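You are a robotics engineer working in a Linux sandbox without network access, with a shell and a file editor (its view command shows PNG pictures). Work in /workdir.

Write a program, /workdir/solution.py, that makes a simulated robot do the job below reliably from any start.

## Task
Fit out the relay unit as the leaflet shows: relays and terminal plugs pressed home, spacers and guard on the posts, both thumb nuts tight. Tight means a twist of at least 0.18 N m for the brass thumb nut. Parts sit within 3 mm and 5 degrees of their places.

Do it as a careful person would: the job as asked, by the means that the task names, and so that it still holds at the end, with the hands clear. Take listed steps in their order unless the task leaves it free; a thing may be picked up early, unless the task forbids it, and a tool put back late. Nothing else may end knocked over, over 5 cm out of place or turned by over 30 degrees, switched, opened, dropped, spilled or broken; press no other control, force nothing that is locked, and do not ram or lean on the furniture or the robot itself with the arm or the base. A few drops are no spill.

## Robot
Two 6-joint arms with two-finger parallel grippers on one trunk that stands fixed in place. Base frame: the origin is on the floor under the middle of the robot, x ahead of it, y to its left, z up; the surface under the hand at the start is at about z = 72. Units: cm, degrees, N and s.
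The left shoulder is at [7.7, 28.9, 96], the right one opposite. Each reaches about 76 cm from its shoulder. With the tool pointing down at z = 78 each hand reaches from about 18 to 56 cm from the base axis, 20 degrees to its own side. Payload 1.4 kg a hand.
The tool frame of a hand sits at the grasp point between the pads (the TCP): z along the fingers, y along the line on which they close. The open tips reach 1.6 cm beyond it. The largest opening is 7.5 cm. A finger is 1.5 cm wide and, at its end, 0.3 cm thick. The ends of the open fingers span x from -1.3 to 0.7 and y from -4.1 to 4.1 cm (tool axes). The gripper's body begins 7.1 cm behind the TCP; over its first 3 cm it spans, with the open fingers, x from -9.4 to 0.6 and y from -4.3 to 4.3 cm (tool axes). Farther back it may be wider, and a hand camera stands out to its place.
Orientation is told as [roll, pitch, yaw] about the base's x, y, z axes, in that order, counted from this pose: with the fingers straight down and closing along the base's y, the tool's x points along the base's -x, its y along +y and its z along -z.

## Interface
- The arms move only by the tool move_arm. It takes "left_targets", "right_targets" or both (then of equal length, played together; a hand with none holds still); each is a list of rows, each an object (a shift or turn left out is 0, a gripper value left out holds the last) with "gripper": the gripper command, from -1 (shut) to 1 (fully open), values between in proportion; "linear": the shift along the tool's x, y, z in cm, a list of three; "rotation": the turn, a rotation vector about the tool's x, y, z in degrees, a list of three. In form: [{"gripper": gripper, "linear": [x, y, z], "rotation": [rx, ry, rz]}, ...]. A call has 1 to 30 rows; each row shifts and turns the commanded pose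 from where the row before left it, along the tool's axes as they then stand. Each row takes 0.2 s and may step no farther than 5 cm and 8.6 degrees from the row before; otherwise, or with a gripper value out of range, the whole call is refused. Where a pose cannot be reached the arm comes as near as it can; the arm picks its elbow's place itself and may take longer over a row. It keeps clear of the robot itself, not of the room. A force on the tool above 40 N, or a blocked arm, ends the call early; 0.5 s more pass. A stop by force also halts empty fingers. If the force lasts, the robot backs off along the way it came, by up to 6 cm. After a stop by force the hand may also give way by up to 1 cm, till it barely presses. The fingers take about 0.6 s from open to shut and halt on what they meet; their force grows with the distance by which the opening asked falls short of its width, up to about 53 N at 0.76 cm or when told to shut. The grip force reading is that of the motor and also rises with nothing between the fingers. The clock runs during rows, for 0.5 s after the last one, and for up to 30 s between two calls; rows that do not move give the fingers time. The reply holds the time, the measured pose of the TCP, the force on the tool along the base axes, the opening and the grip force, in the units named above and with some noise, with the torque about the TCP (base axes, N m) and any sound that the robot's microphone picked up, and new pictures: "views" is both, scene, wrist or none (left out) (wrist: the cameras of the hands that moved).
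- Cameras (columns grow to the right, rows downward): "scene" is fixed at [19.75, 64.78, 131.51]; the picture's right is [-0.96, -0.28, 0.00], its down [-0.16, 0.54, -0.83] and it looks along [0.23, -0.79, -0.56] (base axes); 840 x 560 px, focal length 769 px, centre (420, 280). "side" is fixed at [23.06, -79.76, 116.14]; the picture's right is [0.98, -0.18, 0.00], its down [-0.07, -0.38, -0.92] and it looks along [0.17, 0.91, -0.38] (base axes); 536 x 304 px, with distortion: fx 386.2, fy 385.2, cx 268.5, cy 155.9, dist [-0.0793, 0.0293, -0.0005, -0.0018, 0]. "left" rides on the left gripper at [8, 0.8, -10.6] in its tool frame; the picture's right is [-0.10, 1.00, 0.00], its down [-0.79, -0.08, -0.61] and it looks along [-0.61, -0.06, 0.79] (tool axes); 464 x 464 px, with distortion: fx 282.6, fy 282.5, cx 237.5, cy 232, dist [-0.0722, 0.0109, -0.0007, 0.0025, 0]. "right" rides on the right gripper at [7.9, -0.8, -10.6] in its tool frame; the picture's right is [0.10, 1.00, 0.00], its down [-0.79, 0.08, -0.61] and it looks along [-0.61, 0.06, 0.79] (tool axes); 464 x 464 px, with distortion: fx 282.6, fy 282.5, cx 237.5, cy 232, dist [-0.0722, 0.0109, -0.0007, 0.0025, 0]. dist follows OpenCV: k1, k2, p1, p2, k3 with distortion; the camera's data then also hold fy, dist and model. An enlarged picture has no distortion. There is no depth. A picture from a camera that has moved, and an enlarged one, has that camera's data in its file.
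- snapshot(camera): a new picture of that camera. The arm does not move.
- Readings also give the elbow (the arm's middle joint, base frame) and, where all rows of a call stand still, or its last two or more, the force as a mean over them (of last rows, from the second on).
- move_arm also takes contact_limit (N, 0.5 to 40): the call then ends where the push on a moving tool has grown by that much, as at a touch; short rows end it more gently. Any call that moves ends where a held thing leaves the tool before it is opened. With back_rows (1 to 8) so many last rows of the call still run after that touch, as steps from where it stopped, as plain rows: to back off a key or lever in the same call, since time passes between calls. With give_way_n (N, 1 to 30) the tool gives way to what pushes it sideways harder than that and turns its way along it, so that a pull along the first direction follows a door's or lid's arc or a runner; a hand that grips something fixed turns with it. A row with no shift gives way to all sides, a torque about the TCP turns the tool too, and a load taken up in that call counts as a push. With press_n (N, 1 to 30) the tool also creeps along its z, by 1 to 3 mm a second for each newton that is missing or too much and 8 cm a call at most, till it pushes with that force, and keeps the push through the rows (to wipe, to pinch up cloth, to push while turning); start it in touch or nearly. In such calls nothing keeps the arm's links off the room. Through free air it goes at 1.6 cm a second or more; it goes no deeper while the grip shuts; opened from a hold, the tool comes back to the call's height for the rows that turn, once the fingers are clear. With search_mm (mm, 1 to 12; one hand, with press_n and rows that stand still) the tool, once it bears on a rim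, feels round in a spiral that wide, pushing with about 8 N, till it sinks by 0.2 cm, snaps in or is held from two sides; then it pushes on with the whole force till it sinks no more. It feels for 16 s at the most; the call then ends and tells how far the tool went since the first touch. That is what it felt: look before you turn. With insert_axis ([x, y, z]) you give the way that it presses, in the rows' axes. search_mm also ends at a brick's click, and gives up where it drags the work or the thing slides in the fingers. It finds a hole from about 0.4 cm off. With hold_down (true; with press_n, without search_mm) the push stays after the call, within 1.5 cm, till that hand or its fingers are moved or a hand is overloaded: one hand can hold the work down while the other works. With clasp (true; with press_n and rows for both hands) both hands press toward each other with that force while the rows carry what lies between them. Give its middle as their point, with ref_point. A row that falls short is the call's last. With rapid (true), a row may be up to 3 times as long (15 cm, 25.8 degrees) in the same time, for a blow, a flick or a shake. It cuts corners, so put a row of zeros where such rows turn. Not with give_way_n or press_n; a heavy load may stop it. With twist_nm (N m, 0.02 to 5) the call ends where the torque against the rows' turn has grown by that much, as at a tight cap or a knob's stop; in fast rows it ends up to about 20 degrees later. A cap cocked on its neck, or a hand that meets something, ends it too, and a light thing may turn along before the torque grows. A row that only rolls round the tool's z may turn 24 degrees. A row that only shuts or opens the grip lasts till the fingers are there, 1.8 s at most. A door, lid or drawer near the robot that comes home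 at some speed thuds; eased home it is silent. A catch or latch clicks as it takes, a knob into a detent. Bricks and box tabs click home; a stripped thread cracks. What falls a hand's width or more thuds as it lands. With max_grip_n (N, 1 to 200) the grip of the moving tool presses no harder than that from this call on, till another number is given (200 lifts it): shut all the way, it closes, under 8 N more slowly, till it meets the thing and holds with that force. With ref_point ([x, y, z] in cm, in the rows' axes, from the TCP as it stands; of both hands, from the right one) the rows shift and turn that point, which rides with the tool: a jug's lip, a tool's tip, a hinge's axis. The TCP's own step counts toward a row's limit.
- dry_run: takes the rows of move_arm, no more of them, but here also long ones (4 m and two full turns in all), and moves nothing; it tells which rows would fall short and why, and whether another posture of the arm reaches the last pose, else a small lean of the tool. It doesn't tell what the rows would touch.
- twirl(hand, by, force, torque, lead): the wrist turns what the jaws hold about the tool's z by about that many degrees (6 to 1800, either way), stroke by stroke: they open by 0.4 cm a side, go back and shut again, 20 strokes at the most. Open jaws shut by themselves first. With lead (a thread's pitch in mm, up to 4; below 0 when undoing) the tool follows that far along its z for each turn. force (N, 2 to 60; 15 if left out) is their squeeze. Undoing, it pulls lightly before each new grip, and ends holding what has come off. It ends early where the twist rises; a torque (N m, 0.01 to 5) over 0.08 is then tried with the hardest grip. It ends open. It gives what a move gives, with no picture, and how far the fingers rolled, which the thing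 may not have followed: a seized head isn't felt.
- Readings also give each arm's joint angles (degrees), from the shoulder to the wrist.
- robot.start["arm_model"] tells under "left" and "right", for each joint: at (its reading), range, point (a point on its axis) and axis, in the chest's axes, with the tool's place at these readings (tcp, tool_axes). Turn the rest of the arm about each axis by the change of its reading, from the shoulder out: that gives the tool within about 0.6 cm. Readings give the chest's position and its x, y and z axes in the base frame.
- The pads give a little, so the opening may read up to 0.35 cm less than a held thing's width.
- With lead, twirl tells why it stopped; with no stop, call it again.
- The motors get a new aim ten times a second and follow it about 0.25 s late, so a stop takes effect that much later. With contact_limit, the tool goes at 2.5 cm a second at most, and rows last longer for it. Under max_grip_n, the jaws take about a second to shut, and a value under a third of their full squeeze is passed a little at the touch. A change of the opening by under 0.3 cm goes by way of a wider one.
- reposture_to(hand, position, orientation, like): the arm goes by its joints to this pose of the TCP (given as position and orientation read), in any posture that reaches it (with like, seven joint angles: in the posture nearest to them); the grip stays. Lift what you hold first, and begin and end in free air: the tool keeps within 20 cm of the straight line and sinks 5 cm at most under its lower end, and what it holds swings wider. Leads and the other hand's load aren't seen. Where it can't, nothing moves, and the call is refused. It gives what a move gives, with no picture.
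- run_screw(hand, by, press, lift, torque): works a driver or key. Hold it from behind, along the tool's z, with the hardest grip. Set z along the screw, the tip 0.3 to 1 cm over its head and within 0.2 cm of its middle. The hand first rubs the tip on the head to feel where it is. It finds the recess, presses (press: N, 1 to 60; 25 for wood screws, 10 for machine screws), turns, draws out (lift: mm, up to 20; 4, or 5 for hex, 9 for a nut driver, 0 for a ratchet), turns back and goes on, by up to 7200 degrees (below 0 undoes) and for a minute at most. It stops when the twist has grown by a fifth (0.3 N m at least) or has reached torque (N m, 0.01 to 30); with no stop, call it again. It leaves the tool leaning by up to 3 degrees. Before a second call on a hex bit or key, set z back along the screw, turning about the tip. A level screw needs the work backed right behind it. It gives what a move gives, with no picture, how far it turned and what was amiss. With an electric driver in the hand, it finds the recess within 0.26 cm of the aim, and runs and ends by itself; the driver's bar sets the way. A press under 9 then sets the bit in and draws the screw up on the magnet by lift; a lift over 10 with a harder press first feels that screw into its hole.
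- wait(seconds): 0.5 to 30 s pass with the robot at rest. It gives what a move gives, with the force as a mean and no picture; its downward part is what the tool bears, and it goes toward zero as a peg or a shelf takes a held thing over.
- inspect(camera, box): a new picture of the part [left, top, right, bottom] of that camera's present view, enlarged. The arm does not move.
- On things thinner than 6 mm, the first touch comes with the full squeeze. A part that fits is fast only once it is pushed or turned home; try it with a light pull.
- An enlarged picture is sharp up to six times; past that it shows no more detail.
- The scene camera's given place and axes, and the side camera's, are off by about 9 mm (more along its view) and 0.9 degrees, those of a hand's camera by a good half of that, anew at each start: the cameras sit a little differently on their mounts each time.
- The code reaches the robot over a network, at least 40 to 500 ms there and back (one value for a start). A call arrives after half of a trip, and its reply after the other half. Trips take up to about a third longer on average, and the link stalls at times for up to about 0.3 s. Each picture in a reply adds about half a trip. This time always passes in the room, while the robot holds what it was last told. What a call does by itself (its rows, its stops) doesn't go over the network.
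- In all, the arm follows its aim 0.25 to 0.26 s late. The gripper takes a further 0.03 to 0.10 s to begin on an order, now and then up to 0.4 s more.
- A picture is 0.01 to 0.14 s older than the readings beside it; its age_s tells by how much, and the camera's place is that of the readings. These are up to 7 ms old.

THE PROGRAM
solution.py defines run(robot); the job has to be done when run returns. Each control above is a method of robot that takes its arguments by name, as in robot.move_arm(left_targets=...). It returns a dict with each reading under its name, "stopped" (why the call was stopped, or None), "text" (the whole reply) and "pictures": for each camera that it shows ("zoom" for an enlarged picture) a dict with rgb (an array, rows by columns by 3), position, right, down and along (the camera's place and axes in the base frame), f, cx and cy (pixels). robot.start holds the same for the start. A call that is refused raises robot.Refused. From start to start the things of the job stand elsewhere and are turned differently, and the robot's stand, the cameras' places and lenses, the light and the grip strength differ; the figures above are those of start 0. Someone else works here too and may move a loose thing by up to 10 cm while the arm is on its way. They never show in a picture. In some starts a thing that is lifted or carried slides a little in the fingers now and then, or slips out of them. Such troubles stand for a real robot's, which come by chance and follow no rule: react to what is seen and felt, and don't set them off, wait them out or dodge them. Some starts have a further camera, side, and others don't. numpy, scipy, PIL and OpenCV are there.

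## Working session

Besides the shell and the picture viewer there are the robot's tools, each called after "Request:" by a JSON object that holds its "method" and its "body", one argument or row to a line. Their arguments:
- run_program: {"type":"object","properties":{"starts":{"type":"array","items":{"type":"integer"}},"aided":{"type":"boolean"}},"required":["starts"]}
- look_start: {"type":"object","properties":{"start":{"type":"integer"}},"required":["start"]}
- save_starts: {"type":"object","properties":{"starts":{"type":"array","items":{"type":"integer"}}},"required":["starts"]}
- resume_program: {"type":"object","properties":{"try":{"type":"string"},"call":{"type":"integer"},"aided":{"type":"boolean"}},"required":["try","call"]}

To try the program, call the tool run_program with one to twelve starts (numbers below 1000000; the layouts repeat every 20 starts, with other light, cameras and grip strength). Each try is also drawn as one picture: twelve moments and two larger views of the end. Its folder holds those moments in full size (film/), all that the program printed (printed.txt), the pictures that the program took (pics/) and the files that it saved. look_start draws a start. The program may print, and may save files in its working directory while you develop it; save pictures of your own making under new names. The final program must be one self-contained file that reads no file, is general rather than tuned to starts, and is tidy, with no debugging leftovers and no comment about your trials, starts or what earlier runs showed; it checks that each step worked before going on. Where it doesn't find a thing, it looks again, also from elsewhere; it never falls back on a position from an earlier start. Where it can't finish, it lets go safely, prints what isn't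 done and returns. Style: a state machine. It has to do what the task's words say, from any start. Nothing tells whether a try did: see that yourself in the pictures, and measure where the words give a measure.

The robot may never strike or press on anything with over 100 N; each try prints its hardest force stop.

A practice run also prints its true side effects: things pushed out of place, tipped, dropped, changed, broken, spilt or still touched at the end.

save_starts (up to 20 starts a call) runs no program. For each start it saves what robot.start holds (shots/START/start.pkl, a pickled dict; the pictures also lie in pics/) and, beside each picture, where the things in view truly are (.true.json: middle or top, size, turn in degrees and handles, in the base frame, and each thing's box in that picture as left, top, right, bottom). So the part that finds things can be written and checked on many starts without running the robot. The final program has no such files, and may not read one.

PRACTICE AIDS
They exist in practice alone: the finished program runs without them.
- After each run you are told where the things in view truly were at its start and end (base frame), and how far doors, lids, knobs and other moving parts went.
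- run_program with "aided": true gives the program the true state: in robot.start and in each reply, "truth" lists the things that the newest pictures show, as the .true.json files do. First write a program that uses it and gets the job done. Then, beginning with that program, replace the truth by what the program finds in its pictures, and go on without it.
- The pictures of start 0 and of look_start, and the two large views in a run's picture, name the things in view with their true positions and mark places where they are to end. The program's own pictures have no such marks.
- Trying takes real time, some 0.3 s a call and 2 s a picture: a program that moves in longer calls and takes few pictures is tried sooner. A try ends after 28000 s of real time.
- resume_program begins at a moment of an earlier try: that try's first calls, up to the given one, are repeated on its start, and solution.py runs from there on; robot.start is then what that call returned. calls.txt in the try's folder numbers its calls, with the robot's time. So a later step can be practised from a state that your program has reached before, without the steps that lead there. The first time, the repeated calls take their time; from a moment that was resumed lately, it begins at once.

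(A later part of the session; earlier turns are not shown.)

```bash
cd /workdir && sed -n 1180,1720p solution.py
```

```text
            view.obstruct(self.unit, self.place)
        for part in self.parts:
            if part is not without:
                view.obstruct(part.kind.shape, part.T)
        return view

    def mount(self, part, seat):
        """Notes that a part is fitted; one that has no play counts to the unit's shape from now on."""
        part.seat, part.T = seat, self.place @ seat
        if part.kind.snug:
            self.unit = Shape().include(self.unit, np.eye(4)).include(part.kind.shape, seat, 0.5).finish()

    def move_unit(self, place):
        """Notes that the unit has slid on the board, with all that is fitted to it."""
        self.place = pose(p=place[:3, 3] * (1, 1, 0)) @ turn(EZ, rotation_vector(place)[2])
        for part in self.parts:
            if part.seat is not None:
                part.T = self.place @ part.seat

    # -- moving about

    def park(self, arm):
        rest = arm.kinematics.joints(tool_pose((27, 43 * arm.sign, 100), -arm.sign * 5))
        if abs(arm.q - rest).max() > 3:
            self.travel(arm, arm.calibration.tool(rest), arm.OPEN)
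        if self.active is arm:
            self.active = None

    def back_off(self):
        """Loosens the working hand's grip and lifts it straight up."""
        arm = self.active
        if arm:
            arm.relax()
            arm.grip(arm.width + 0.9)
            poses = pose(p=np.outer(np.arange(0, 8, 0.5), EZ)) @ arm.tool
            merit = np.minimum(self.space().clearance(arm, poses, arm.OPEN), 2.5) + np.minimum(arm.reach(poses), 0)
            arm.move(poses[merit.argmax()])

    def use(self, arm):
        """Only one arm is over the table at a time."""
        if self.active not in (arm, None):
            self.park(self.active)
        self.active = arm

    def travel(self, arm, goal, opening=None, load=None, space=None):
        """Takes the tool to a pose in free air, over everything on the way. A load is given as points in the tool frame."""
        space = space or self.space()
        start, end = arm.goal, arm.calibration.joints(goal)
        best = None
        for stretch, lift in [(stretch, lift) for stretch in (0, 12, 24) for lift in (0, 3, 6, 10, 15, 22)]:
            detour = np.array([0, lift - stretch / 3, -stretch, lift + stretch * 2 / 3, 0, 0])
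            raised = [np.clip(q + detour, arm.kinematics.low + 2, arm.kinematics.high - 2) for q in (start, end)]
            stops = [start] + raised * int(detour.any()) + [end]
            path = np.concatenate([arm.joint_way(a, b, 1.0) for a, b in zip(stops, stops[1:])])
            tools = arm.calibration.tool(path)
            room = space.clearance(arm, tools, max(arm.width, opening or 0))
            if load is not None:
                room = np.minimum(room, space.distance(apply(tools, load)).min(-1))
            away = np.minimum(*(norm(tools[:, :3, 3] - T[:3, 3]) for T in (arm.tool, goal)))
            margin = (room - np.minimum(0.1 + 0.25 * away, 2.0)).min()
            if best is None or margin > best[0] + 0.05:
                best = margin, stops
            if margin > 0:
                break
        path = np.concatenate([arm.joint_way(a, b) for a, b in zip(best[1], best[1][1:])])
        path = np.r_[path[:-1], np.linspace(np.r_[[start], path][-2], end, 4)[1:]]
        if not arm.follow(path, opening, 0.8):
            raise Setback('the %s arm was held up on its way' % arm.side)

    def viewpoint(self, arm, point, distance, yaw=None, lean=0.0, space=None):
        """A reachable tool pose that has the point in the clear part of the picture, and how far it is off the wish."""
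        space = space or self.space()
        bearing = arm.bearing(point)
        wished = bearing / 2 if yaw is None else yaw
        yaws, leans, far = (a.ravel() for a in np.meshgrid(bearing + np.arange(-105, 106, 15.0), np.arange(-20, 46, 5.0),
                                                           distance * np.array([1, 0.85, 1.2])))
        tools = pose(rotation(np.outer(yaws, EZ)) @ rotation(np.outer(leans, -EY)) @ POINTING_DOWN)
        sight = apply(arm.calibration.mount, np.outer(far, unit((0, -0.27, 1))))
        tools[:, :3, 3] = point - (tools[:, :3, :3] @ sight[..., None])[..., 0]
        cost = abs((yaws - wished + 180) % 360 - 180) / 30 + abs(leans - lean) / 10 + abs(far / distance - 1) * 6
        order = np.argsort(cost)
        order = order[arm.reach(tools[order]) > 4][:150]
        if len(order):
            order = order[space.clearance(arm, tools[order], arm.OPEN, 3) > 1.8]
        return (tools[order[0]], cost[order[0]]) if len(order) else (None, np.inf)

    # -- finding the unit

    def sight_unit(self, arm, view, start=None):
        """Fits the unit in a picture and improves the arm's calibration with it."""
        twists = arm.calibration.doubt(arm.q)
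        if start is None:
            fit = refit(self.fixture, [view], np.eye(4), twists)
        else:
            fit = Fit(self.fixture, [view], start, np.eye(4), twists, (12, 8, 5, 3, 2.5))
        if fit.support < 0.45 or fit.match < 0.4 or fit.seen < 60:
            return None
        view.T = inverse(fit.T) @ view.T
        arm.calibration.add(arm.q, view.T, fit.information)
        return fit

    def search_unit(self, arm, view):
        """Finds the unit in a picture without knowing where it stands."""
        grid = pose(p=[(x, y, 0) for x in np.arange(-15, 16, 1.5) for y in np.arange(-18, 19, 1.5)])
        starts = grid[np.argsort(-colour_match(self.fixture, [view], grid, 500)[0])[:4]]
        twists = [spread(T, view.T[:3, 3], np.eye(3), (1.5, 1.5, 1.0), (2.5, 2.5, 3)) for T in starts]
        poses, merits = anneal(self.fixture, [view], starts, twists, 9, 90, 600)
        return self.sight_unit(arm, view, poses[merits.argmax()])

    def calibrate(self, arm):
        """Looks at the unit from above and from close by. Returns the pictures from above."""
        self.use(arm)
        for x, y, z, yaw in ((39, 10, 95, -15), (34, 0, 98, -20), (42, 20, 92, -45), (34, 20, 98, 0)):
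            lookout = arm.kinematics.joints(tool_pose((x, y * arm.sign, z), yaw * arm.sign))
            arm.follow(arm.joint_way(arm.goal, lookout), arm.OPEN)
            view = arm.look()
            if self.search_unit(arm, view):
                break
        else:
            raise Setback('the unit is not seen')
        views = [view]
        for x, y, distance, yaw, lean in ((-11, 6, 32, -20, -5), (-9, 17, 32, 0, -5), (3, 15, 30, -10, 5), (0, 0, 22, -60, 10),
                                          (0, 0, 19, 0, 30), (0, 0, 22, 30, 20)):
            tool, _ = self.viewpoint(arm, np.array([x, y * arm.sign, 0.0]), distance, yaw * arm.sign, lean)
            if tool is not None:
                self.travel(arm, tool)
                views.append(arm.look())
                self.sight_unit(arm, views[-1])
        if not arm.find_mount(views):
            raise Setback('the fingers are not seen')
        return views

    def find_unit(self, views):
        """Checks that the unit stands where it did, and looks for it all over the board where it does not."""
        def fit_at(T):
            fits = [refit(self.unit, [view], T, np.diag([0.5, 0.5, 0.2, 0.4, 0.4, 3]))
                    for view in views if view.shows(apply(inverse(view.T), T[:3, 3]), 60)[1]]
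            return max(fits, key=lambda fit: fit.support, default=None)

        fit = fit_at(self.place)
        if fit is None or fit.support < 0.5:
            grid = pose(p=[(x, y, 0) for x in np.arange(-14, 8, 1.5) for y in np.arange(-14, 15, 1.5)])
            grid = np.concatenate([grid @ turn(EZ, yaw) for yaw in range(-60, 61, 10)])
            fit = fit_at(grid[colour_match(self.unit, views, grid, 150)[0].argmax()])
        if fit and fit.support > 0.5 and (np.array(gap(fit.T, self.place)) > (0.8, 2)).any():
            self.move_unit(fit.T)

    def find_leaflet(self, views):
        grid = pose(p=[(x, y, TABLE_Z) for x in np.arange(7, 15, 0.7) for y in np.arange(-12, 6, 0.7)])
        grid = np.concatenate([grid @ turn(EZ, yaw) for yaw in (-3, -1, 1, 3)])
        explained, covered, _ = colour_match(self.panel, views, grid)
        start = grid[(explained / (covered + 0.1 * covered.mean())).argmax()]
        twists = np.diag([0.6, 0.6, 0.02, 0.1, 0.3, 2.5])
        start = Fit(self.panel, views, start, start, twists, (9, 6, 4, 3)).T
        fits = [Fit(self.panel, views, T, T, twists, (6, 4, 3)) for T in start @ pose(p=np.outer(np.arange(-5, 5.1, 1.0), EY))]
        fit = max(fits, key=lambda fit: fit.support + 0.5 * fit.match)
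        if fit.support > 0.4:
            self.leaflet = fit.T
        return fit.support > 0.4


# ------------------------------------------------------------- finding parts

class Finder:
    """Finds the loose parts in pictures from above, and tells from close by how one of them lies."""

    CELL = 0.3
    ORDER = ('metal', 'yellow', 'orange', 'green', 'blue', 'brass', 'pale')
    TURNS = [Rotation.create_group(name).as_matrix() for name in 'OOII']

    def __init__(self, bench):
        self.bench = bench
        self.mistakes = []

    def peaks(self, kind, views, space):
        """Places on the ground over which the pictures agree on the kind's colour."""
        x0, x1, y0, y1 = TABLE
        x1 = min(x1, self.bench.leaflet[0, 3] + 9)
        grid = np.stack(np.meshgrid(np.arange(x0, x1, self.CELL), np.arange(y0, y1, self.CELL), 0.0), -1)[:, :, 0]
        grid[..., 2] = space.ground(grid)
        points = grid + EZ * (1.5 if kind.name in ('relay', 'guard') else 0.8)
        total = count = 0.0
        for view in views:
            u, seen = view.shows(apply(inverse(view.T), points), 1)
            u = (u * 0.5).astype(int)
            total, count = total + seen * np.maximum(view.mask(kind.colour)[u[..., 1], u[..., 0]], 0), count + seen
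        blur = 2.0 if kind.name == 'guard' else 0.35
        evidence = cv2.GaussianBlur((total / (count + 0.5)).astype(np.float32), (0, 0), blur / self.CELL)
        top = (evidence == cv2.dilate(evidence, np.ones((9, 9)))) & (evidence > 0.15)
        return grid[top][np.argsort(-evidence[top])]

    def guess(self, kind, views, ground, count, tilt):
        """The pose near a place on the ground whose colours match best."""
        shape = kind.shape
        starts = np.concatenate([pose(p=ground + (x, y, 0)) @ kind.lying(30) for x in (-0.9, 0, 0.9) for y in (-0.9, 0, 0.9)])
        if kind.name == 'guard':
            starts = np.concatenate([shift(z=BOARD_Z + z - ground[2]) @ starts for z in (0, 1.2)])
        merits = colour_match(shape, views, starts, 150)[0].reshape(-1, len(kind.lying(30)))
        starts = starts.reshape(*merits.shape, 4, 4)[merits.argmax(0), np.arange(merits.shape[1])]
        starts = starts[np.argsort(-merits.max(0))[:count]]
        loose = max(0.5, shape.radius / 4)
        twists = [spread(T, apply(T, shape.centre), np.eye(3), (loose, loose, 0.25), (tilt, tilt, 15)) for T in starts]
        poses, merits = anneal(shape, views, starts, twists, 7, 50, 200)
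        return poses[merits.argmax()]

    def spot(self, kind, views, ground):
        """The likeliest part near a place."""
        centre = ground + EZ
        views = [view for view in views if view.shows(apply(inverse(view.T), centre))[1]] or views
        views = sorted(views, key=lambda view: angle_between(view.T[:3, 3] - centre, EZ))[:7]
        return Part(kind, self.guess(kind, views, ground, 6, 6))

    def merit(self, part, views):
        """How well the pictures bear a part out; little where they hardly show its place."""
        shape = part.kind.shape
        nudges = np.array([(x, y, 0) for x in (-0.3, 0, 0.3) for y in (-0.3, 0, 0.3)])
        matches = np.array([colour_match(shape, [view], pose(p=nudges @ view.T[:3, :3].T) @ part.T, 400) for view in views])
        explained, covered = matches[:, 0].max(1).sum(), matches[:, 1].mean(1).sum()
        mistaken = sum(other.kind is part.kind and norm(other.centre - part.centre) < 1.5 for other in self.mistakes)
        return explained / (covered + shape.spot_area.sum() / 4 / 35 ** 2) - 0.25 * mistaken

    def list_parts(self, views):
        """Replaces what is known of the loose parts by what these pictures show, with any strong look-alikes."""
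        bench = self.bench
        known = [part for part in bench.parts if part.seat is None]
        bench.parts = [part for part in bench.parts if part.seat is not None]
        space = bench.space()
        for view in views:
            bench.obstruct(view).keep_to_table()
            view.discount_background(bench.leaflet)
        for kind in sorted(bench.kinds, key=lambda kind: self.ORDER.index(kind.colour)):
            missing = len(kind.seats) - sum(part.kind is kind for part in bench.parts)
            if not missing:
                continue
            found = [self.spot(kind, views, place) for place in self.peaks(kind, views, space)[:3 * missing + 2]]
            for count in range(min(missing + 2, len(found))):
                merits = [self.merit(part, views) for part in found]
                if max(merits) < (0.03 if count < missing else 0.38):
                    break
                part = found.pop(np.argmax(merits))
                part = next((old for old in known if old.kind is kind and not old.rough and old not in bench.parts
                             and norm(old.centre - part.centre) < 1), part)
                bench.parts.append(part)
                for view in views:
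                    view.blank(part.outline(0.5))

    def leads(self, kind, views):
        """Places on the unit where a part that has dropped may lie."""
        bench, covers = self.bench, [view.cover.copy() for view in views]
        fitted = [part for part in bench.parts if part.seat is not None]
        space = bench.space()
        for view in views:
            view.obstruct(bench.panel, bench.leaflet)
            view.discount_background(bench.leaflet)
            view.obstruct(bench.unit, bench.place)
            for part in fitted:
                view.obstruct(part.kind.shape, part.T)
        places = self.peaks(kind, views, space)
        places = places[(abs(apply(inverse(bench.place), places)[:, :2]) < (8, 11)).all(1)]
        found = [self.spot(kind, views, place) for place in places[:10]]
        found = [part for part in found if all(norm(part.centre - other.centre) > 1.2 for other in fitted)]
        ranked = sorted(((self.merit(part, views), part) for part in found), key=lambda pair: -pair[0])
        for view, cover in zip(views, covers):
            view.cover = cover
        return [part for merit, part in ranked[:3] if merit > 0.05]

    def survey(self, round_number=0):
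        """Looks over the whole table with both arms, from other angles in each round."""
        bench, views = self.bench, []
        turned = (0, 35, -35)[round_number % 3]
        for arm in sorted(bench.arms, key=lambda arm: arm is not bench.active):
            bench.use(arm)
            space = bench.space()
< truncated lines 274-287 >
...it(shape, [view], T, twists, 5, 50) for view in views]
        weights = [np.linalg.inv(np.linalg.inv(fit.information + 1e-4 * np.eye(6)) + slack @ slack.T) * fit.support ** 2
                   for fit in fits]
        pull = sum(W @ untwist(inverse(T) @ fit.T) for W, fit in zip(weights, fits))
        T = T @ twist(np.linalg.solve(sum(weights) + np.linalg.inv(twists @ twists.T), pull))
        seen = np.array([fit.seen for fit in fits]) + 1e-9
        support, match = np.array([(fit.support, fit.match) for fit in fits]).T @ seen / seen.sum()
        return T, support * min(seen.sum() / 120, 1), match, sum(fit.explained for fit in fits)

    def candidates(self, kind, views, first, T, turns):
        """Fits of the part that begin at a first pose, and at another one turned every way."""
        shape, starts = kind.shape, [first]
        for other in T @ kind.turned(turns):
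            if all(kind.gap(other, start)[1] > 25 for start in starts[1:]):
                starts.append(other)
        twists = [spread(T, apply(T, shape.centre), np.eye(3), [0.3] * 3, [8] * 3) for T in starts]
        poses, merits = anneal(shape, views, starts, twists, 7, 50, 300)
        order = np.argsort(-merits)[:8]
        return [self.fuse(shape, views, T) for T in poses[order[merits[order] >= merits.max() - 0.3 * abs(merits.max())]]]

    def identify(self, part, views, space):
        """How a part lies: its pose, how well that fits, and by how much it beats the poses that look alike."""
        kind, first, fits = part.kind, part.T, []
        T = self.guess(kind, views, np.r_[part.centre[:2], space.ground(part.centre)], 14, 12)
        for turns in self.TURNS:
            fits += self.candidates(kind, views, first, T, turns)
            covered = max(colour_match(kind.shape, views, fits[0][0])[1], 1e-9)
            merits = [support + explained / covered for _, support, _, explained in fits]
            T, support, match, _ = fits[np.argmax(merits)]
            if match < 0.2 or (support > 0.7 and turns is not self.TURNS[0]):
                break
            first = T
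        rival = max([merit for merit, fit in zip(merits, fits) if kind.gap(T, fit[0])[1] > 40], default=0.0)
        return T, support, match, max(merits) - rival

    def settle(self, kind, T, space):
        """Levels a pose that is all but lying on level ground."""
        centre = apply(T, kind.shape.centre)
        if kind.round and angle_between(T[:3, 2], EZ * T[2, 2]) > 6:
            T = T @ turn(EZ, np.arctan2(-T[2, 1], -T[2, 0]) / RAD)
        for rest in kind.rests:
            up = T[:3, :3] @ rest[2, :3]
            level = pose(p=centre) @ pose(swing(up, EZ)) @ pose(p=-centre) @ T
            ground = space.ground(centre)
            ground = min((TABLE_Z, BOARD_Z), key=lambda z: abs(z - ground))
            height = apply(level, kind.hull)[:, 2].min() - ground
            if angle_between(up, EZ) < 5 and abs(height) < 0.45:
                on_end = kind.round and abs(rest[2, 2]) > 0.9
                return pose(p=(*centre[:2], ground)) @ rest if on_end else shift(z=-height) @ level
        return T

    def examine(self, part):
        """Looks at a part from several sides till its pose is clear. Tells whether it is there."""
        bench, kind = self.bench, part.kind
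        space, ground = bench.space(), bench.space(part)
        side = bench.arms[0].calibration.in_base(part.centre)[1]
        arm = bench.active if bench.active and side * bench.active.sign > -6 else bench.arms[int(side > 0)]
        bench.use(arm)
        bearing = arm.bearing(part.centre) + (0, 25, -25)[part.troubles % 3]
        views, found = [], False
        for yaw, lean in ((-40, 15), (40, 15), (100, 25), (-100, 25), (0, -15)):
            tool, _ = bench.viewpoint(arm, part.centre, 18 + 1.2 * kind.shape.radius, bearing + yaw * arm.sign, lean, space)
            if tool is None:
                continue
            bench.travel(arm, tool, arm.OPEN, space=space)
            views.append(bench.obstruct(arm.look(part.centre, kind.shape.radius + 1.6), part))
            views[-1].discount_background(bench.leaflet)
            if len(views) > 1:
                T, support, match, lead = self.identify(part, views, ground)
                found = support > (0.64 if kind.colour in COLOURLESS else 0.45) and match > 0.35
                if found:
                    part.T, part.rough = self.settle(kind, T, ground), False
                if (found and lead > 0.1) or (not found and (match < 0.2 or len(views) > 2)):
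                    break
        if not found:
            self.mistakes.append(part)
        return found


# ------------------------------------------------------------------ planning

class Planner:
    """Chooses the arm and the grasp for a part, and the put-downs that turn it till it can be fitted."""

    GAP, NARROW_GAP = 0.9, 0.55
    LIFT = 3.0
    PUT_DOWN = 4.0

    def __init__(self, bench, part, seats, aside=False):
        self.bench, self.part, self.kind, self.aside = bench, part, part.kind, aside
        self.space = bench.space(part)
        self.seats = np.concatenate([seat @ self.kind.symmetries for seat in seats])
        self.stations = self.values = None
        self.gap = self.GAP

    def cost(self, arm, poses, grasps, widths, least=0.1, gap=GAP, seating=False):
        """How awkward it is to hold the part at each pose with each grasp, the fingers open by a gap and that clear."""
        lift = self.kind.entry + 1.5 if seating else self.LIFT
        down = -np.einsum('pj,gj->pg', poses[:, 2, :3], grasps[:, :3, 2])
        level = abs(np.einsum('pj,gj->pg', poses[:, 2, :3], grasps[:, :3, 1]))
        p, g = np.nonzero((down > 0.45) & (level < 0.7))
        tools = poses[p] @ grasps[g]
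        room = np.minimum(arm.reach(tools), arm.reach(shift(z=lift) @ tools))
        room[arm.calibration.in_base(tools[:, :3, 3])[:, 1] * arm.sign < -17] = 0
        p, g, tools, room = (a[room > 2.5] for a in (p, g, tools, room))
        clear = np.zeros(len(p))
        for width in np.unique(widths[g].round(1)):
            same = np.flatnonzero(widths[g].round(1) == width)
            for batch in np.array_split(same, len(same) // 500 + 1):
                clear[batch] = np.minimum(*(self.space.clearance(arm, tools[batch], width + wider) for wider in (0, gap)))
        lean = np.arcsin(tools[:, 2, 0]) / RAD
        sight = apply(tools, np.linspace(PINCH, arm.calibration.mount[:3, 3], 14)[4:])
        blind = np.maximum(1 - self.space.distance(sight).min(-1), 0)
        cramped = 0.05 / (np.maximum(clear, 0.1) ** 2 + 0.01) + 25 * np.maximum(0.1 - clear, 0)
        costs = np.full(down.shape, np.inf)
        costs[p, g] = np.where(clear < least, np.inf, 8 / room + cramped + 3 * level[p, g] ** 2
                               + (((lean + 18) / 20) ** 2 + (np.maximum(abs(lean) - 32, 0) / 7) ** 2 + 2 * blind
                                  if seating else ((lean + 10) / 40) ** 2 + blind))
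        return costs

    def spots(self):
        """The clearest places on the board within each arm's easy reach."""
        x0, x1, y0, y1 = BOARD
        grid = np.array([(x, y, BOARD_Z) for x in np.arange(x0 + 3, x1 - 3, 1.0) for y in np.arange(y0 + 3, y1 - 3, 1.0)])
        free = np.minimum(self.space.floor_room(grid), 8)
        reaches = [abs(norm(arm.outward(grid)) - 40) for arm in self.bench.arms]
        merits = [free - 0.15 * reach for reach in reaches + [np.maximum(*reaches)]]
        return np.unique([grid[np.where(free > 2.5, merit, merit - 20).argmax()] for merit in merits], axis=0)

    def explore(self):
        """Finds, for every way to put the part down, the cost of fitting it from there."""
        kind, arms = self.kind, self.bench.arms
        self.stations = np.concatenate([pose(p=spot) @ kind.lying(30) for spot in self.spots()])
        self.holding = np.hstack([self.cost(arm, self.stations, kind.grasps, kind.widths) for arm in arms])
        self.values = np.full(len(self.stations), np.inf)
        for _ in range(3):
            self.values = (self.holding + self.onward()).min(1) + self.PUT_DOWN

    def onward(self):
        """For each arm's grasps, the cost of the rest of the way."""
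        if self.values is None:
            return self.direct + np.tile(self.kind.grasp_costs, 2)
        return np.minimum(self.direct, (self.holding + self.values[:, None]).min(0)) + np.tile(self.kind.grasp_costs, 2)

    def first_grasp(self):
        """The arm, the grasp and its width to pick the part up with; None where there is no way."""
        kind, arms = self.kind, self.bench.arms
        self.direct = np.hstack([self.cost(arm, self.seats, kind.grasps, kind.widths, seating=True).min(0) for arm in arms])
        for least, self.gap in ((0.1, self.GAP), (0.0, self.NARROW_GAP), (-0.25, self.NARROW_GAP))[:1 + self.part.troubles]:
            here = np.hstack([self.cost(arm, self.part.T[None], kind.grasps, kind.widths, least, self.gap)[0] for arm in arms])
            if np.isfinite(here.min()):
                break
        for tool in self.part.blocked:
            distance, angle = gap(tool, self.part.T @ kind.grasps)
            here += np.tile(8 * (distance < 2.5) * np.maximum(1 - angle / 45, 0), 2)
        if self.aside or (here + self.onward()).min() >= here.min() + self.direct.min() + self.PUT_DOWN + 2:
            self.explore()
        total = here + (self.holding.min(0) + np.tile(kind.grasp_costs, 2) if self.aside else self.onward())
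        total += np.random.default_rng(self.part.troubles).random(len(total)) * min(self.part.troubles, 3)
        side, g = divmod(total.argmin(), len(kind.grasps))
        return (arms[side], kind.grasps[g], kind.widths[g]) if np.isfinite(total.min()) else None

    def parking_costs(self, arm, grasp, width):
        if self.values is None:
            self.explore()
        return self.cost(arm, self.stations, grasp[None], np.array([width]), 0.0)[:, 0] + np.minimum(self.values, 100)

    def parking(self, arm, grasp, width):
        """The best way to put the part down in this grasp; failing any, it goes down as it is held."""
        costs = self.parking_costs(arm, grasp, width)
        if np.isfinite(costs.min()):
            return self.stations[costs.argmin()]
        held = pose(arm.tool[:3, :3] @ grasp[:3, :3].T)
        poses = pose(p=self.spots() - apply(held, self.kind.hull)[:, 2].min() * EZ) @ held
        return poses[arm.reach(poses @ grasp).argmax()]

    def destination(self, arm, grasp, width):
        """Where to take the part in this grasp. For a seat, also the symmetry by which the part will lie turned on it."""
        costs = self.cost(arm, self.seats, grasp[None], np.array([width]), -0.02, seating=True)[:, 0]
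        if self.aside or np.isinf(costs.min()) or (costs.min() > self.direct.min() + 2 * self.PUT_DOWN
                                                   and costs.min() > self.parking_costs(arm, grasp, width).min()):
            return self.parking(arm, grasp, width), None
        seat, symmetry = divmod(costs.argmin(), len(self.kind.symmetries))
        return self.seats[seat * len(self.kind.symmetries)], self.kind.symmetries[symmetry]


# ------------------------------------------------------------ handling parts

class Handling:
    """One arm at work on one part. The drift is what the calibration is seen to be off by at the unit."""

    def __init__(self, bench, arm, part):
        self.bench, self.arm, self.part, self.kind = bench, arm, part, part.kind
        self.space = bench.space(part)
        self.drift = np.eye(4)

    def above(self, tool, opening, least, load=None):
        """A pose over a tool pose at which the hand and its load are well clear of everything."""
        heights = np.arange(0, least + 8, 0.5)
        poses = pose(p=np.outer(heights, EZ)) @ tool
        merit = np.minimum(self.space.clearance(self.arm, poses, opening), 1.2) + np.minimum(self.arm.reach(poses) - 2, 0)
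        merit += np.minimum(heights - least, 0)
        if load is not None:
            merit += np.minimum(self.space.distance(apply(poses, load)).min(-1), 2.0)
        return poses[merit.argmax()]

    def see_unit(self, T):
        """Measures the drift, with the part at about T. Returns an enlarged picture of the part, placed by the unit."""
        arm, bench, shape = self.arm, self.bench, self.kind.shape
        centre = apply(inverse(self.drift) @ T, shape.centre)
        views = [arm.look(), arm.look(centre - 0.6 * EZ, shape.radius + 1.2)]
        cover = views[1].cover.copy()
        for view in views:
            view.T = self.drift @ view.T
            bench.obstruct(view, self.part, unit_too=False).obstruct(shape, T)
            view.T = inverse(self.drift) @ view.T
        doubt = inverse_twists(bench.place) @ arm.calibration.doubt(arm.q)
        twists = np.linalg.cholesky(2 * doubt @ doubt.T + np.diag([0.15, 0.15, 0.05, 0.05, 0.05, 0.3]) ** 2)
        fit = refit(bench.unit, views, bench.place, twists, 0)
        if fit.support < 0.65:
            slid = refit(bench.unit, views, bench.place, np.diag([0.7, 0.7, 0.2, 0.4, 0.4, 4]), 8, 100)
            fit = slid if slid.support > fit.support + 0.05 else fit
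        if fit.support > 0.6 and (np.array(gap(fit.T, bench.place)) > (0.9, 1.5)).any():
            bench.move_unit(fit.T)
            self.space = bench.space(self.part)
        if fit.support < 0.45:
            raise Setback('the unit is not seen where it stood', survey=True)
        self.drift = bench.place @ inverse(fit.T)
        views[1].T, views[1].cover = self.drift @ views[1].T, cover
        return bench.obstruct(views[1], self.part)

    def see_seated(self, seat, rise=0.0):
        """How high the part, let go, is seen over its seat; None where it is not seen there."""
        T = self.bench.place @ seat @ shift(z=rise)
        view = self.see_unit(T)
        seat = self.bench.place @ seat
        fit = refit(self.kind.shape, [view], seat @ shift(z=rise), np.diag([0.06, 0.06, 0.3, 0.7, 0.7, 1]), 0)
        return self.height_of(inverse(seat) @ fit.T) if fit.plausible(0.5, 0.3) else None

    def seated(self, seat, rise, known=False):
        """Whether the part, let go at about that height, is all the way down; where it is not seen, a known height counts."""
        height = self.see_seated(seat, rise)
        if height is None and not known:
            return False
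        self.part.fast = self.kind.snaps and (rise if height is None else height) < 0.25
        return (rise if height is None else height) < self.kind.stop + 0.25

    def height_of(self, offset):
        """How high a part with this offset from its seat stands; of a tilted one, the higher end counts."""
        return max(offset[2, 3], (apply(offset, self.kind.hull) - self.kind.hull)[:, 2].max() - 0.1)

    def way_up(self, tool):
        """The steepest direction in which the open fingers pass along a part between them."""
        return unit(EZ - tool[:3, 1] * tool[2, 1])
```

```bash
cd /workdir && sed -n 1720,2304p solution.py
```

```text
    def withdraw(self):
        arm = self.arm
        arm.move(pose(p=1.5 * self.way_up(arm.tool)) @ arm.tool, 0.5)
        arm.move(self.above(arm.tool, arm.width, 1.0))


class Hold(Handling):
    """A part in the fingers, from the grasp to the release. The grasp is the tool's pose in the part's frame."""

    SQUEEZE = 30
    PECKS = 10

    def __init__(self, bench, arm, part, grasp, width):
        super().__init__(bench, arm, part)
        self.grasp = self.expected = grasp
        self.width, self.shut, self.engaged = width, False, False

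    @property
    def pose(self):
        """Where the held part is."""
        return self.drift @ self.arm.tool @ inverse(self.grasp)

    @property
    def load(self):
        return apply(inverse(self.grasp), np.r_[self.kind.hull, self.kind.shape.spot[:150]])

    @property
    def holding(self):
        return self.shut and self.arm.width > 0.6

    def tool_for(self, T):
        return inverse(self.drift) @ T @ self.grasp

    def go(self, T, pace, **options):
        """Takes the part straight to a pose."""
        if not self.arm.move(self.tool_for(T), pace, **options):
            raise Setback('the hand was stopped with the ' + self.kind.name)
        if self.shut and not self.holding:
            raise Setback('the %s slipped out' % self.kind.name)

    def lower(self, T, heights, up=EZ):
        """Comes down over T by stages, each of which makes up for the last one's miss."""
        for height in heights:
            goal = pose(p=height * up) @ T
            self.go(goal, 0.25 if gap(goal, self.pose)[0] < 1.6 else 0.7)

    # -- taking and leaving

    def take(self, spare):
        """Has a last look at the part from over it, and closes the fingers on it from that much wider."""
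        arm, part, bench, shape = self.arm, self.part, self.bench, self.kind.shape
        bench.use(arm)
        bench.travel(arm, self.above(part.T @ self.grasp, arm.OPEN, Planner.LIFT), arm.OPEN)
        view = bench.obstruct(arm.look(part.centre, shape.radius + 1), part)
        fit = refit(shape, [view], part.T, spread(part.T, part.centre, np.eye(3), (0.25, 0.25, 0.15), (1.5, 1.5, 4)))
        if fit.plausible(0.4, 0.3):
            part.T = fit.T
        elif self.space.distance(np.linspace(part.centre, view.T[:3, 3], 30)[4:]).min() > 0.8:
            raise Setback('the %s is not seen where it was' % self.kind.name)
        goal = self.tool_for(part.T)
        up = self.way_up(goal)
        arm.grip(self.width + spare)
        self.lower(part.T, (((part.corners - apply(goal, 1.6 * EZ)) @ up).max() + 0.5, 0.35, 0), up)
        if gap(goal, arm.tool)[0] > 0.4:
            part.blocked.append(goal)
            raise Setback('the fingers did not get round the ' + self.kind.name)
        arm.grip(0, max_grip_n=self.SQUEEZE)
        if not -0.45 < arm.width - self.width < 0.25:
            raise Setback('the fingers did not close on the ' + self.kind.name)
        self.shut = True
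        self.grasp = self.expected = self.squared(inverse(arm.tool) @ part.T)

    def lift(self):
        self.arm.relax()
        self.go(self.drift @ self.above(self.arm.tool, self.width, 2.0, self.load) @ inverse(self.grasp), 0.7)

    def look_in_hand(self):
        arm, shape = self.arm, self.kind.shape
        centre = apply(arm.tool @ inverse(self.grasp), shape.centre)
        view = self.bench.obstruct(arm.look(centre, shape.radius + 1), self.part)
        if self.space.distance(np.linspace(centre, view.T[:3, 3], 30)[4:]).min() > 0:
            self.see_part(view)

    def squared(self, inside):
        """The grasp once the pads have centred and squared a part that lay at this pose in the tool frame."""
        centre = apply(inside, self.kind.shape.centre)
        axes = self.kind.axes @ inside[:3, :3].T
        square = pose(swing(axes[axes[:, 1].argmax()], EY), centre * (1, 0, 1)) @ pose(p=-centre)
        return inverse(square @ inside)

    def see_part(self, view):
        """Measures the grasp, and notes where the part has slid in the fingers."""
        shape, tool = self.kind.shape, view.T @ inverse(self.arm.calibration.mount)
        T = tool @ inverse(self.expected)
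        near, far = (spread(T, apply(tool, PINCH), tool[:3, :3], shifts, turns)
                     for shifts, turns in (((0.1, 0.06, 0.1), (0.7, 1.5, 0.7)), ((0.45, 0.06, 0.45), (0.7, 12, 0.7))))
        fit, slid = refit(shape, [view], T, near), refit(shape, [view], T, far, 9)
        kept = Fit(shape, [view], tool @ inverse(self.grasp), T, near, (3, 2.5))
        fit = kept if kept.support > fit.support else fit
        fit = slid if slid.support > fit.support + (0.08 if slid.match > fit.match - 0.1 else 0.3) else fit
        self.grasp = inverse(fit.T) @ tool
        if fit is slid or fit.support > 0.7:
            self.expected = self.squared(inverse(tool) @ fit.T)
        if not fit.plausible(0.33, 0.2):
            raise Setback('the %s is not seen as it should sit in the fingers' % self.kind.name)

    def carry(self, T):
        """Takes the part to a pose over T, just clear of the work."""
        goal = self.above(self.tool_for(T), self.width, 1.0, self.load)
        self.bench.travel(self.arm, goal, load=self.load, space=self.space)

    def release(self):
        arm = self.arm
        self.part.T = self.pose
        arm.relax()
        arm.grip(arm.width + Planner.GAP)
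        self.shut = False
        self.withdraw()

    def put_down(self, T):
        """Sets the part down at T, or lets go as near over it as the hand can get."""
        self.carry(T)
        heights = np.arange(-0.3, 6, 0.1)
        room = self.space.clearance(self.arm, self.tool_for(pose(p=np.outer(heights + 0.3, EZ)) @ T), self.width)
        lowest = heights[np.minimum(room, 0.03).argmax()]
        self.lower(T, (lowest + 1.0, lowest + 0.55))
        self.go(shift(z=lowest) @ T, 0.15, trust=0)
        self.release()
        self.part.T[2, 3] = T[2, 3]

    # -- fitting

    def measure(self, seat):
        """How far the held part is beside its seat, and how high over it."""
        self.see_part(self.see_unit(self.pose))
        offset = inverse(self.bench.place @ seat) @ self.pose
        return offset[:2, 3], self.height_of(offset)

    def push(self, aim, height, pace):
        """Aims at a height over a pose on the unit; where the part is held back, the soft arm presses on it."""
        self.go(self.bench.place @ aim @ shift(z=height), pace, trust=0)

    def press(self, tool, *forces):
        """Pushes on the part, about a tool pose, with one force after the other."""
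        if not self.arm.press(tool, inverse(self.grasp)[:3, 3], forces):
            raise Setback('the hand was stopped with the ' + self.kind.name)
        self.part.fast |= self.kind.snaps and ('snap' in self.arm.heard or 'click' in self.arm.heard)

    def hover(self, seat, aim):
        """Brings the part just over its seat."""
        entry = self.kind.entry
        self.lower(self.bench.place @ aim, (entry + 0.7, entry + 0.45))
        self.measure(seat)
        home = self.bench.place @ seat
        room = self.arm.reach(self.tool_for(home @ pose(p=[0 * EZ, entry * EZ])), 7).min()
        if room < 0.5 or self.space.clearance(self.arm, home @ self.grasp, self.width) < -0.12:
            raise Setback('the %s has slid too far in the fingers' % self.kind.name)
        self.lower(self.bench.place @ aim, [entry + 0.25])

    def press_home(self, seat, touched):
        """Tells whether the part, touching at that height, gives way to a firm push, and if so presses it home."""
        home = shift(z=-min(touched, self.kind.entry)) @ self.arm.tool
        for forces in ((3, 5.5), range(8, 28, 3)):
            for force in forces:
                self.press(home, -force * EZ)
                if self.part.fast:
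                    self.engaged = True
                    return True
            beside, height = self.measure(seat)
            self.engaged = height < max(self.kind.entry - 0.17, touched - 0.08) and norm(beside) < 0.3
            if not self.engaged:
                break
        return self.engaged

    def wiggle(self, aim, bearing):
        """Rubs the part to and fro, in a star of strokes, on what holds it up over a pose on the unit."""
        sideways = rotation(np.outer(bearing + 157.5 * np.arange(4), EZ)) @ EX
        self.press(self.tool_for(self.bench.place @ aim), *(2.5 * sideways), -0.3 * EZ)

    def slide_down(self, seat):
        """Lowers the part along its post as far as it goes, also past the shoulder in which the thread ends."""
        self.engaged = True
        shoulder, stop = SHOULDER_Z - seat[2, 3], self.kind.stop
        if shoulder > stop:
            self.push(seat, shoulder - 0.8, 0.15)
            for bearing in range(0, 360, 72):
                if self.measure(seat)[1] < shoulder - 0.22:
                    break
                self.wiggle(seat @ shift(z=shoulder - 0.8), bearing)
            else:
                return
        self.push(seat, stop - 0.3, 0.3)
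        rest = self.measure(seat)[1] - stop
        if rest > 0.25:
            self.press(shift(z=-min(rest, 0.8)) @ self.arm.tool, -2 * EZ, -4 * EZ)

    def insert(self, seat):
        """Touches down where pins and holes most likely meet till they do, and takes the part home."""
        entry = self.kind.entry
        self.carry(self.bench.place @ seat @ shift(z=entry + 0.5))
        self.measure(seat)
        self.lower(self.bench.place @ seat, [entry + 1.0])
        self.measure(seat)
        offsets = np.stack(np.meshgrid(*[np.linspace(-0.45, 0.45, 31)] * 2), -1)
        belief = (1 + (norm(offsets) / 0.24) ** 2) ** -3
        for _ in range(self.PECKS):
            best = offsets.reshape(-1, 2)[cv2.GaussianBlur(belief, (0, 0), 2.5).argmax()]
            self.hover(seat, seat @ shift(*best))
            self.push(seat @ shift(*best), entry - 0.8, 0.1)
            beside, height = self.measure(seat)
            if self.kind.snaps:
                if norm(beside) < 0.3 and self.press_home(seat, height):
                    return
            elif height < entry - 0.35 and norm(beside) < 0.4:
                return self.slide_down(seat)
            belief *= 1 - 0.85 * np.exp(-0.5 * (norm(offsets - beside) / 0.09) ** 2)
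            self.arm.relax()
            self.go(shift(z=1.0) @ self.pose, 0.5)
        raise Setback('the %s did not go onto its seat' % self.kind.name)


class Screwing(Handling):
    """Turns a nut down its post stroke by stroke, and tightens it."""

    OPENING = 3.6
    STROKE = 120
    TORQUE, LASTING_TORQUE = 0.36, 0.3
    PITCH = 0.1

    def __init__(self, bench, part):
        super().__init__(bench, None, part)
        self.height = part.kind.stop
        self.arm, self.grasp, self.first, self.last = self.plan()
        self.angle, self.trim = self.first, np.zeros((2, 3))

    def plan(self):
        """The arm, its grasp, and the first and last angle of a stroke."""
        seat, angles, options = self.bench.place @ self.part.seat, np.arange(-360, 360, 10.0), []
        for arm in self.bench.arms:
            for lean in (0, 5, 10, 15, 20, 25, 30, 35, -10, -20):
                grasp = tool_pose(1.2 * EZ, 0, lean) @ pose(p=-PINCH)
                tools = seat @ turn(EZ, angles) @ grasp
                room = np.minimum(arm.reach(tools), arm.reach(shift(z=3) @ tools))
                room[self.space.clearance(arm, tools, self.OPENING) < 0.03] = 0
                room[self.space.clearance(arm, shift(z=3) @ tools, self.OPENING) < 1.0] = 0
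                room[1:][abs(np.diff(arm.calibration.joints(tools), axis=0)).max(1) > 40] = 0
                for steps in range(4, self.STROKE // 10 + 1, 2):
                    least = np.lib.stride_tricks.sliding_window_view(room, steps + 1).min(1)
                    k = least.argmax()
                    if least[k] > 2:
                        cost = 40 / steps + 8 / least[k] + abs(lean) / 20
                        options.append((cost, arm, grasp, angles[k + steps], angles[k]))
        if not options:
            raise Setback('no hand can turn the nut')
        return min(options, key=lambda option: option[0])[1:]

    def tools(self, angles, height):
        """Tool poses round the post, trimmed by what the hand has missed it by at the two ends of a stroke."""
        share = ((self.first - np.asarray(angles)) / (self.first - self.last))[..., None]
        trim = pose(p=self.trim[0] * (1 - share) + self.trim[1] * share)
        return trim @ self.bench.place @ self.part.seat @ shift(z=height) @ turn(EZ, angles) @ self.grasp

    def swing_to(self, angle, height, step=7.0, **options):
        angles = np.linspace(self.angle, angle, int(abs(angle - self.angle) / step) + 2)[1:]
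        arrived = self.arm.follow(self.arm.calibration.joints(self.tools(angles, height)), trust=0, **options)
        self.angle = angle if arrived else angle + (self.nut_pose()[1] - angle + 180) % 360 - 180
        return arrived

    def nut_pose(self):
        """Where the fingers would have the nut, from its seat, and at which angle."""
        offset = inverse(self.bench.place @ self.part.seat) @ self.drift @ self.arm.tool @ inverse(self.grasp)
        return offset[:3, 3], np.arctan2(offset[1, 0], offset[0, 0]) / RAD

    def check(self, end):
        """With the fingers open at one end of the stroke, measures the nut's height and the hand's miss."""
        height = self.see_seated(self.part.seat, self.height)
        if height is not None:
            self.height = 0.3 * self.height + 0.7 * height
        miss = (self.bench.place @ self.part.seat)[:3, :3] @ (self.nut_pose()[0] - self.height * EZ)
        self.trim[end] = np.clip(self.trim[end] - 0.55 * miss, -1, 1)
        return height is not None, norm(miss * (1, 1, 0.7))

    def come_in(self):
        """Brings the open fingers round the nut and tries a stroke without it."""
        arm, bench = self.arm, self.bench
        bench.use(arm)
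        bench.travel(arm, self.above(self.tools(self.first, self.height), self.OPENING, 2.5), self.OPENING + 0.8)
        height = self.see_seated(self.part.seat, self.height)
        if height is None:
            height = self.see_seated(self.part.seat, 0.1)
        if height is None:
            self.part.seat = None
            raise Setback('the nut is not seen on its post')
        self.height, post = height, (bench.place @ self.part.seat)[:3, 3]
        self.trim[:] = apply(inverse(self.drift), post) - post
        for rise in (1.5, 0.5, 0):
            arm.move(self.tools(self.first, self.height + rise), 0.4)
        self.swing_to(self.last, self.height)
        self.check(1)

    def go_back(self):
        self.swing_to(self.first, self.height)
        for tolerance in (0.22, 0.22, 0.26, 0.3, 0.35):
            seen, miss = self.check(0)
            if miss < tolerance:
                return seen
            self.swing_to(self.first, self.height)
        raise Setback('the fingers do not get round the nut')

    def grip(self, force):
        self.arm.grip(0, max_grip_n=force)
        if not 2.1 < self.arm.width < 2.8:
            raise Setback('the fingers did not close on the nut')

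    def run_down(self):
        """One stroke with a light grip. Tells whether the nut ran freely."""
        self.grip(30)
        press = 0.3 if self.height > self.kind.stop - 0.12 else 0.05
        free = self.swing_to(self.last, self.height - press, 7 if self.height > 0.15 else 4, twist_nm=0.2)
        return free and self.arm.torque[2] < 0.25

    def tighten(self):
        """One stroke in small steps with a hard grip. Tells whether the nut is tight."""
        self.grip(200)
        readings, tight = [0.0] * 8, False
        while self.angle > self.last and not tight:
            if not self.swing_to(max(self.angle - (6 if readings[-1] < 0.2 else 2.5), self.last), self.height, 1.5):
                raise Setback('the hand was stopped at the nut')
            readings.append(self.arm.torque[2])
            tight = np.mean(readings[-3:]) >= self.TORQUE or np.mean(readings[-8:]) >= self.LASTING_TORQUE
        return tight

    def let_go(self):
        self.arm.relax()
        self.angle += (self.nut_pose()[1] - self.angle + 180) % 360 - 180
        self.arm.grip(self.OPENING)

    def screw(self):
        self.come_in()
        bound = unseen = 0
        for stroke in range(int(3 * self.kind.stop / self.PITCH * 360 / (self.first - self.last))):
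            unseen = 0 if self.go_back() else unseen + 1
            if unseen > 3:
                raise Setback('the nut is not seen on its post')
            if bound < (4 if self.height > 0.25 else 1):
                bound, tight = 0 if self.run_down() else bound + 1, False
            else:
                tight = self.tighten()
            self.let_go()
            if tight:
                self.withdraw()
                if (self.see_seated(self.part.seat, self.height) or 0) > 0.3:
                    raise Setback('the nut binds before it is down')
                return
            if self.angle < self.last + 10 and stroke % 3 == 0:
                self.swing_to(self.last, self.height)
                self.check(1)
        raise Setback('the nut did not run down')


# ------------------------------------------------------------------- the job

State = enum.Enum('State', 'PREPARE SURVEY CHOOSE EXAMINE PICK MAKE_ROOM ROUTE PUT_DOWN INSERT PRESS CHECK SCREW '
                           'RECOVER FINISH DONE')


class Job:
    """The state machine. Each state is the method of its name, and returns the next state."""

    SURVEYS = 6
    SETBACKS = 12
    PICKS = 14

    def __init__(self, robot):
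        self.bench = Bench(robot)
        self.finder = Finder(self.bench)
        self.part = self.planner = self.hold = self.target = self.seat = self.setback = None
        self.leads, self.in_the_way = [], False
        self.progress()

    def progress(self):
        """Each finished step gives the next one fresh patience."""
        self.surveys = self.setbacks = self.picks = 0

    def run(self):
        state = State.PREPARE
        while state is not State.DONE:
            try:
                state = getattr(self, state.name.lower())()
            except (Setback, self.bench.robot.Refused, np.linalg.LinAlgError) as setback:
                self.setback, self.setbacks = setback, self.setbacks + 1
                if state is State.FINISH:
                    break
                state = State.RECOVER if self.setbacks < self.SETBACKS else State.FINISH
        self.report()

    def free_seats(self, kind):
        taken = [part.seat[:3, 3] for part in self.bench.parts if part.seat is not None and part.kind is kind]
        return [seat for seat in kind.seats if all(norm(seat[:3, 3] - place) > 1 for place in taken)]

    def next_kind(self):
        return next((kind for kind in self.bench.kinds if self.free_seats(kind)), None)

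    def loose(self):
        return [part for part in self.bench.parts if part.seat is None]

    def untightened(self):
        return [part for part in self.bench.parts if part.kind.name == 'nut' and part.seat is not None and not part.fast]

    def fitted(self):
        self.bench.mount(self.part, self.seat)
        self.progress()
        return State.CHOOSE

    def set_down(self):
        """Puts away a part that the hand still holds free of the unit. Tells whether there was one."""
        hold = self.hold
        if not (hold and hold.holding) or hold.engaged:
            return False
        hold.lift()
        hold.put_down(self.planner.parking(hold.arm, hold.grasp, hold.width))
        return True

    # -- states

    def prepare(self):
        bench, views = self.bench, []
        bench.park(bench.arms[1])
        for arm in bench.arms:
            views += bench.calibrate(arm)
        if not bench.find_leaflet(views):
            raise Setback('the leaflet is not seen')
        bench.ready = True
        self.finder.list_parts(views)
        return State.CHOOSE

    def survey(self):
        if self.surveys == self.SURVEYS:
            return State.FINISH
        views = self.finder.survey(self.surveys)
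        self.surveys += 1
        self.bench.find_unit(views)
        self.leads = self.finder.leads(self.next_kind(), views) if self.next_kind() else []
        self.finder.list_parts(views)
        return State.CHOOSE

    def choose(self):
        self.in_the_way, self.hold = False, None
        if self.untightened():
            self.part = self.untightened()[0]
            return State.SCREW
        kind = self.next_kind()
        if kind is None:
            return State.FINISH
        parts = [part for part in self.loose() if part.kind is kind]
        if not parts and self.leads:
            parts = [self.leads.pop(0)]
            self.bench.parts += parts
        if not parts:
            return State.SURVEY
        hand = (self.bench.active or self.bench.arms[0]).tool[:3, 3]
        self.part = min(parts, key=lambda part: norm(part.centre - hand) + 40 * part.troubles)
        return State.EXAMINE

    def examine(self):
        bench, part, kind = self.bench, self.part, self.part.kind
        if not self.finder.examine(part):
            bench.parts.remove(part)
            return State.CHOOSE if self.leads else State.SURVEY
        self.leads, self.seat = [], None
        for seat in self.free_seats(kind):
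            offsets = inverse(bench.place @ seat) @ part.T @ kind.symmetries
            offset = offsets[norm(rotation_vector(offsets)).argmin()]
            if norm(offset[:2, 3]) < 0.45 and abs(offset[2, 3]) < kind.entry + 0.2 and norm(rotation_vector(offset)) < 12:
                self.seat, part.T = seat, bench.place @ seat @ offset
                if Handling(bench, bench.active, part).seated(seat, offset[2, 3], True):
                    return self.fitted()
        part.fast = False
        return State.PICK

    def pick(self):
        bench, part = self.bench, self.part
        self.picks += 1
        if self.picks > self.PICKS:
            return State.FINISH
        self.planner = Planner(bench, part, [bench.place @ seat for seat in self.free_seats(part.kind)], self.in_the_way)
        choice = self.planner.first_grasp()
        if choice is None:
            return State.MAKE_ROOM
        self.hold = Hold(bench, choice[0], part, *choice[1:])
        self.hold.take(self.planner.gap)
        return State.ROUTE if self.seat is None else State.PRESS

    def make_room(self):
        """No grasp is clear: looks at the nearest neighbour, and if that does not help, moves it."""
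        part = self.part
        part.troubles += 1
        near = [other for other in self.loose() if other is not part
                and norm(other.centre - part.centre) < 4 + other.kind.shape.radius + part.kind.shape.radius]
        if not near or self.in_the_way:
            return State.CHOOSE
        rough = [other for other in near if other.rough]
        for other in rough:
            if not self.finder.examine(other):
                self.bench.parts.remove(other)
        if not rough:
            self.part = min(near, key=lambda other: norm(other.centre - part.centre) + 3 * other.troubles)
            self.in_the_way, self.seat = True, None
        return State.PICK

    def route(self):
        hold = self.hold
        hold.lift()
        hold.look_in_hand()
        self.target, symmetry = self.planner.destination(hold.arm, hold.grasp, hold.width)
        if symmetry is not None:
            hold.grasp, hold.expected = symmetry @ hold.grasp, symmetry @ hold.expected
        return State.PUT_DOWN if symmetry is None else State.INSERT

    def put_down(self):
        self.hold.put_down(self.target)
        self.hold = None
        return State.CHOOSE if self.in_the_way else State.EXAMINE

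    def insert(self):
        self.seat = inverse(self.bench.place) @ self.target
        self.hold.insert(self.seat)
        return State.CHECK

    def press(self):
        """The part stood on its seat without being all the way down."""
        hold = self.hold
        hold.engaged = True
        height = hold.measure(self.seat)[1]
        if not self.part.kind.snaps:
            hold.slide_down(self.seat)
        elif not hold.press_home(self.seat, height):
            return State.ROUTE
        return State.CHECK

    def check(self):
        self.hold.release()
        return self.fitted() if self.hold.seated(self.seat, self.part.kind.stop) else State.EXAMINE

    def screw(self):
        Screwing(self.bench, self.part).screw()
        self.part.fast = True
        self.progress()
        return State.CHOOSE

    def recover(self):
        """Gets the hand clear, sets down what it holds, and looks again."""
        bench, hold = self.bench, self.hold
        if not bench.ready:
            return State.PREPARE
        if self.part:
            self.part.troubles += 1
        dropped = hold and hold.shut and not hold.holding
        if not self.set_down():
            bench.back_off()
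        if dropped:
            bench.parts.remove(self.part)
        self.hold = None
        lost = dropped or getattr(self.setback, 'survey', False) or self.setbacks % 3 == 0
        return State.SURVEY if lost else State.CHOOSE

    def finish(self):
        try:
            self.set_down()
        except Setback:
            self.hold.release()
        self.bench.back_off()
        for arm in self.bench.arms:
            self.bench.park(arm)
        return State.DONE

    def report(self):
        missing = ['a seat without its ' + kind.name for kind in self.bench.kinds for _ in self.free_seats(kind)]
        missing += ['a nut that is not tight' for _ in self.untightened()]
        print('Not done: ' + ', '.join(missing) if missing else 'The relay unit is fitted out.')


def run(robot):
    Job(robot).run()
```

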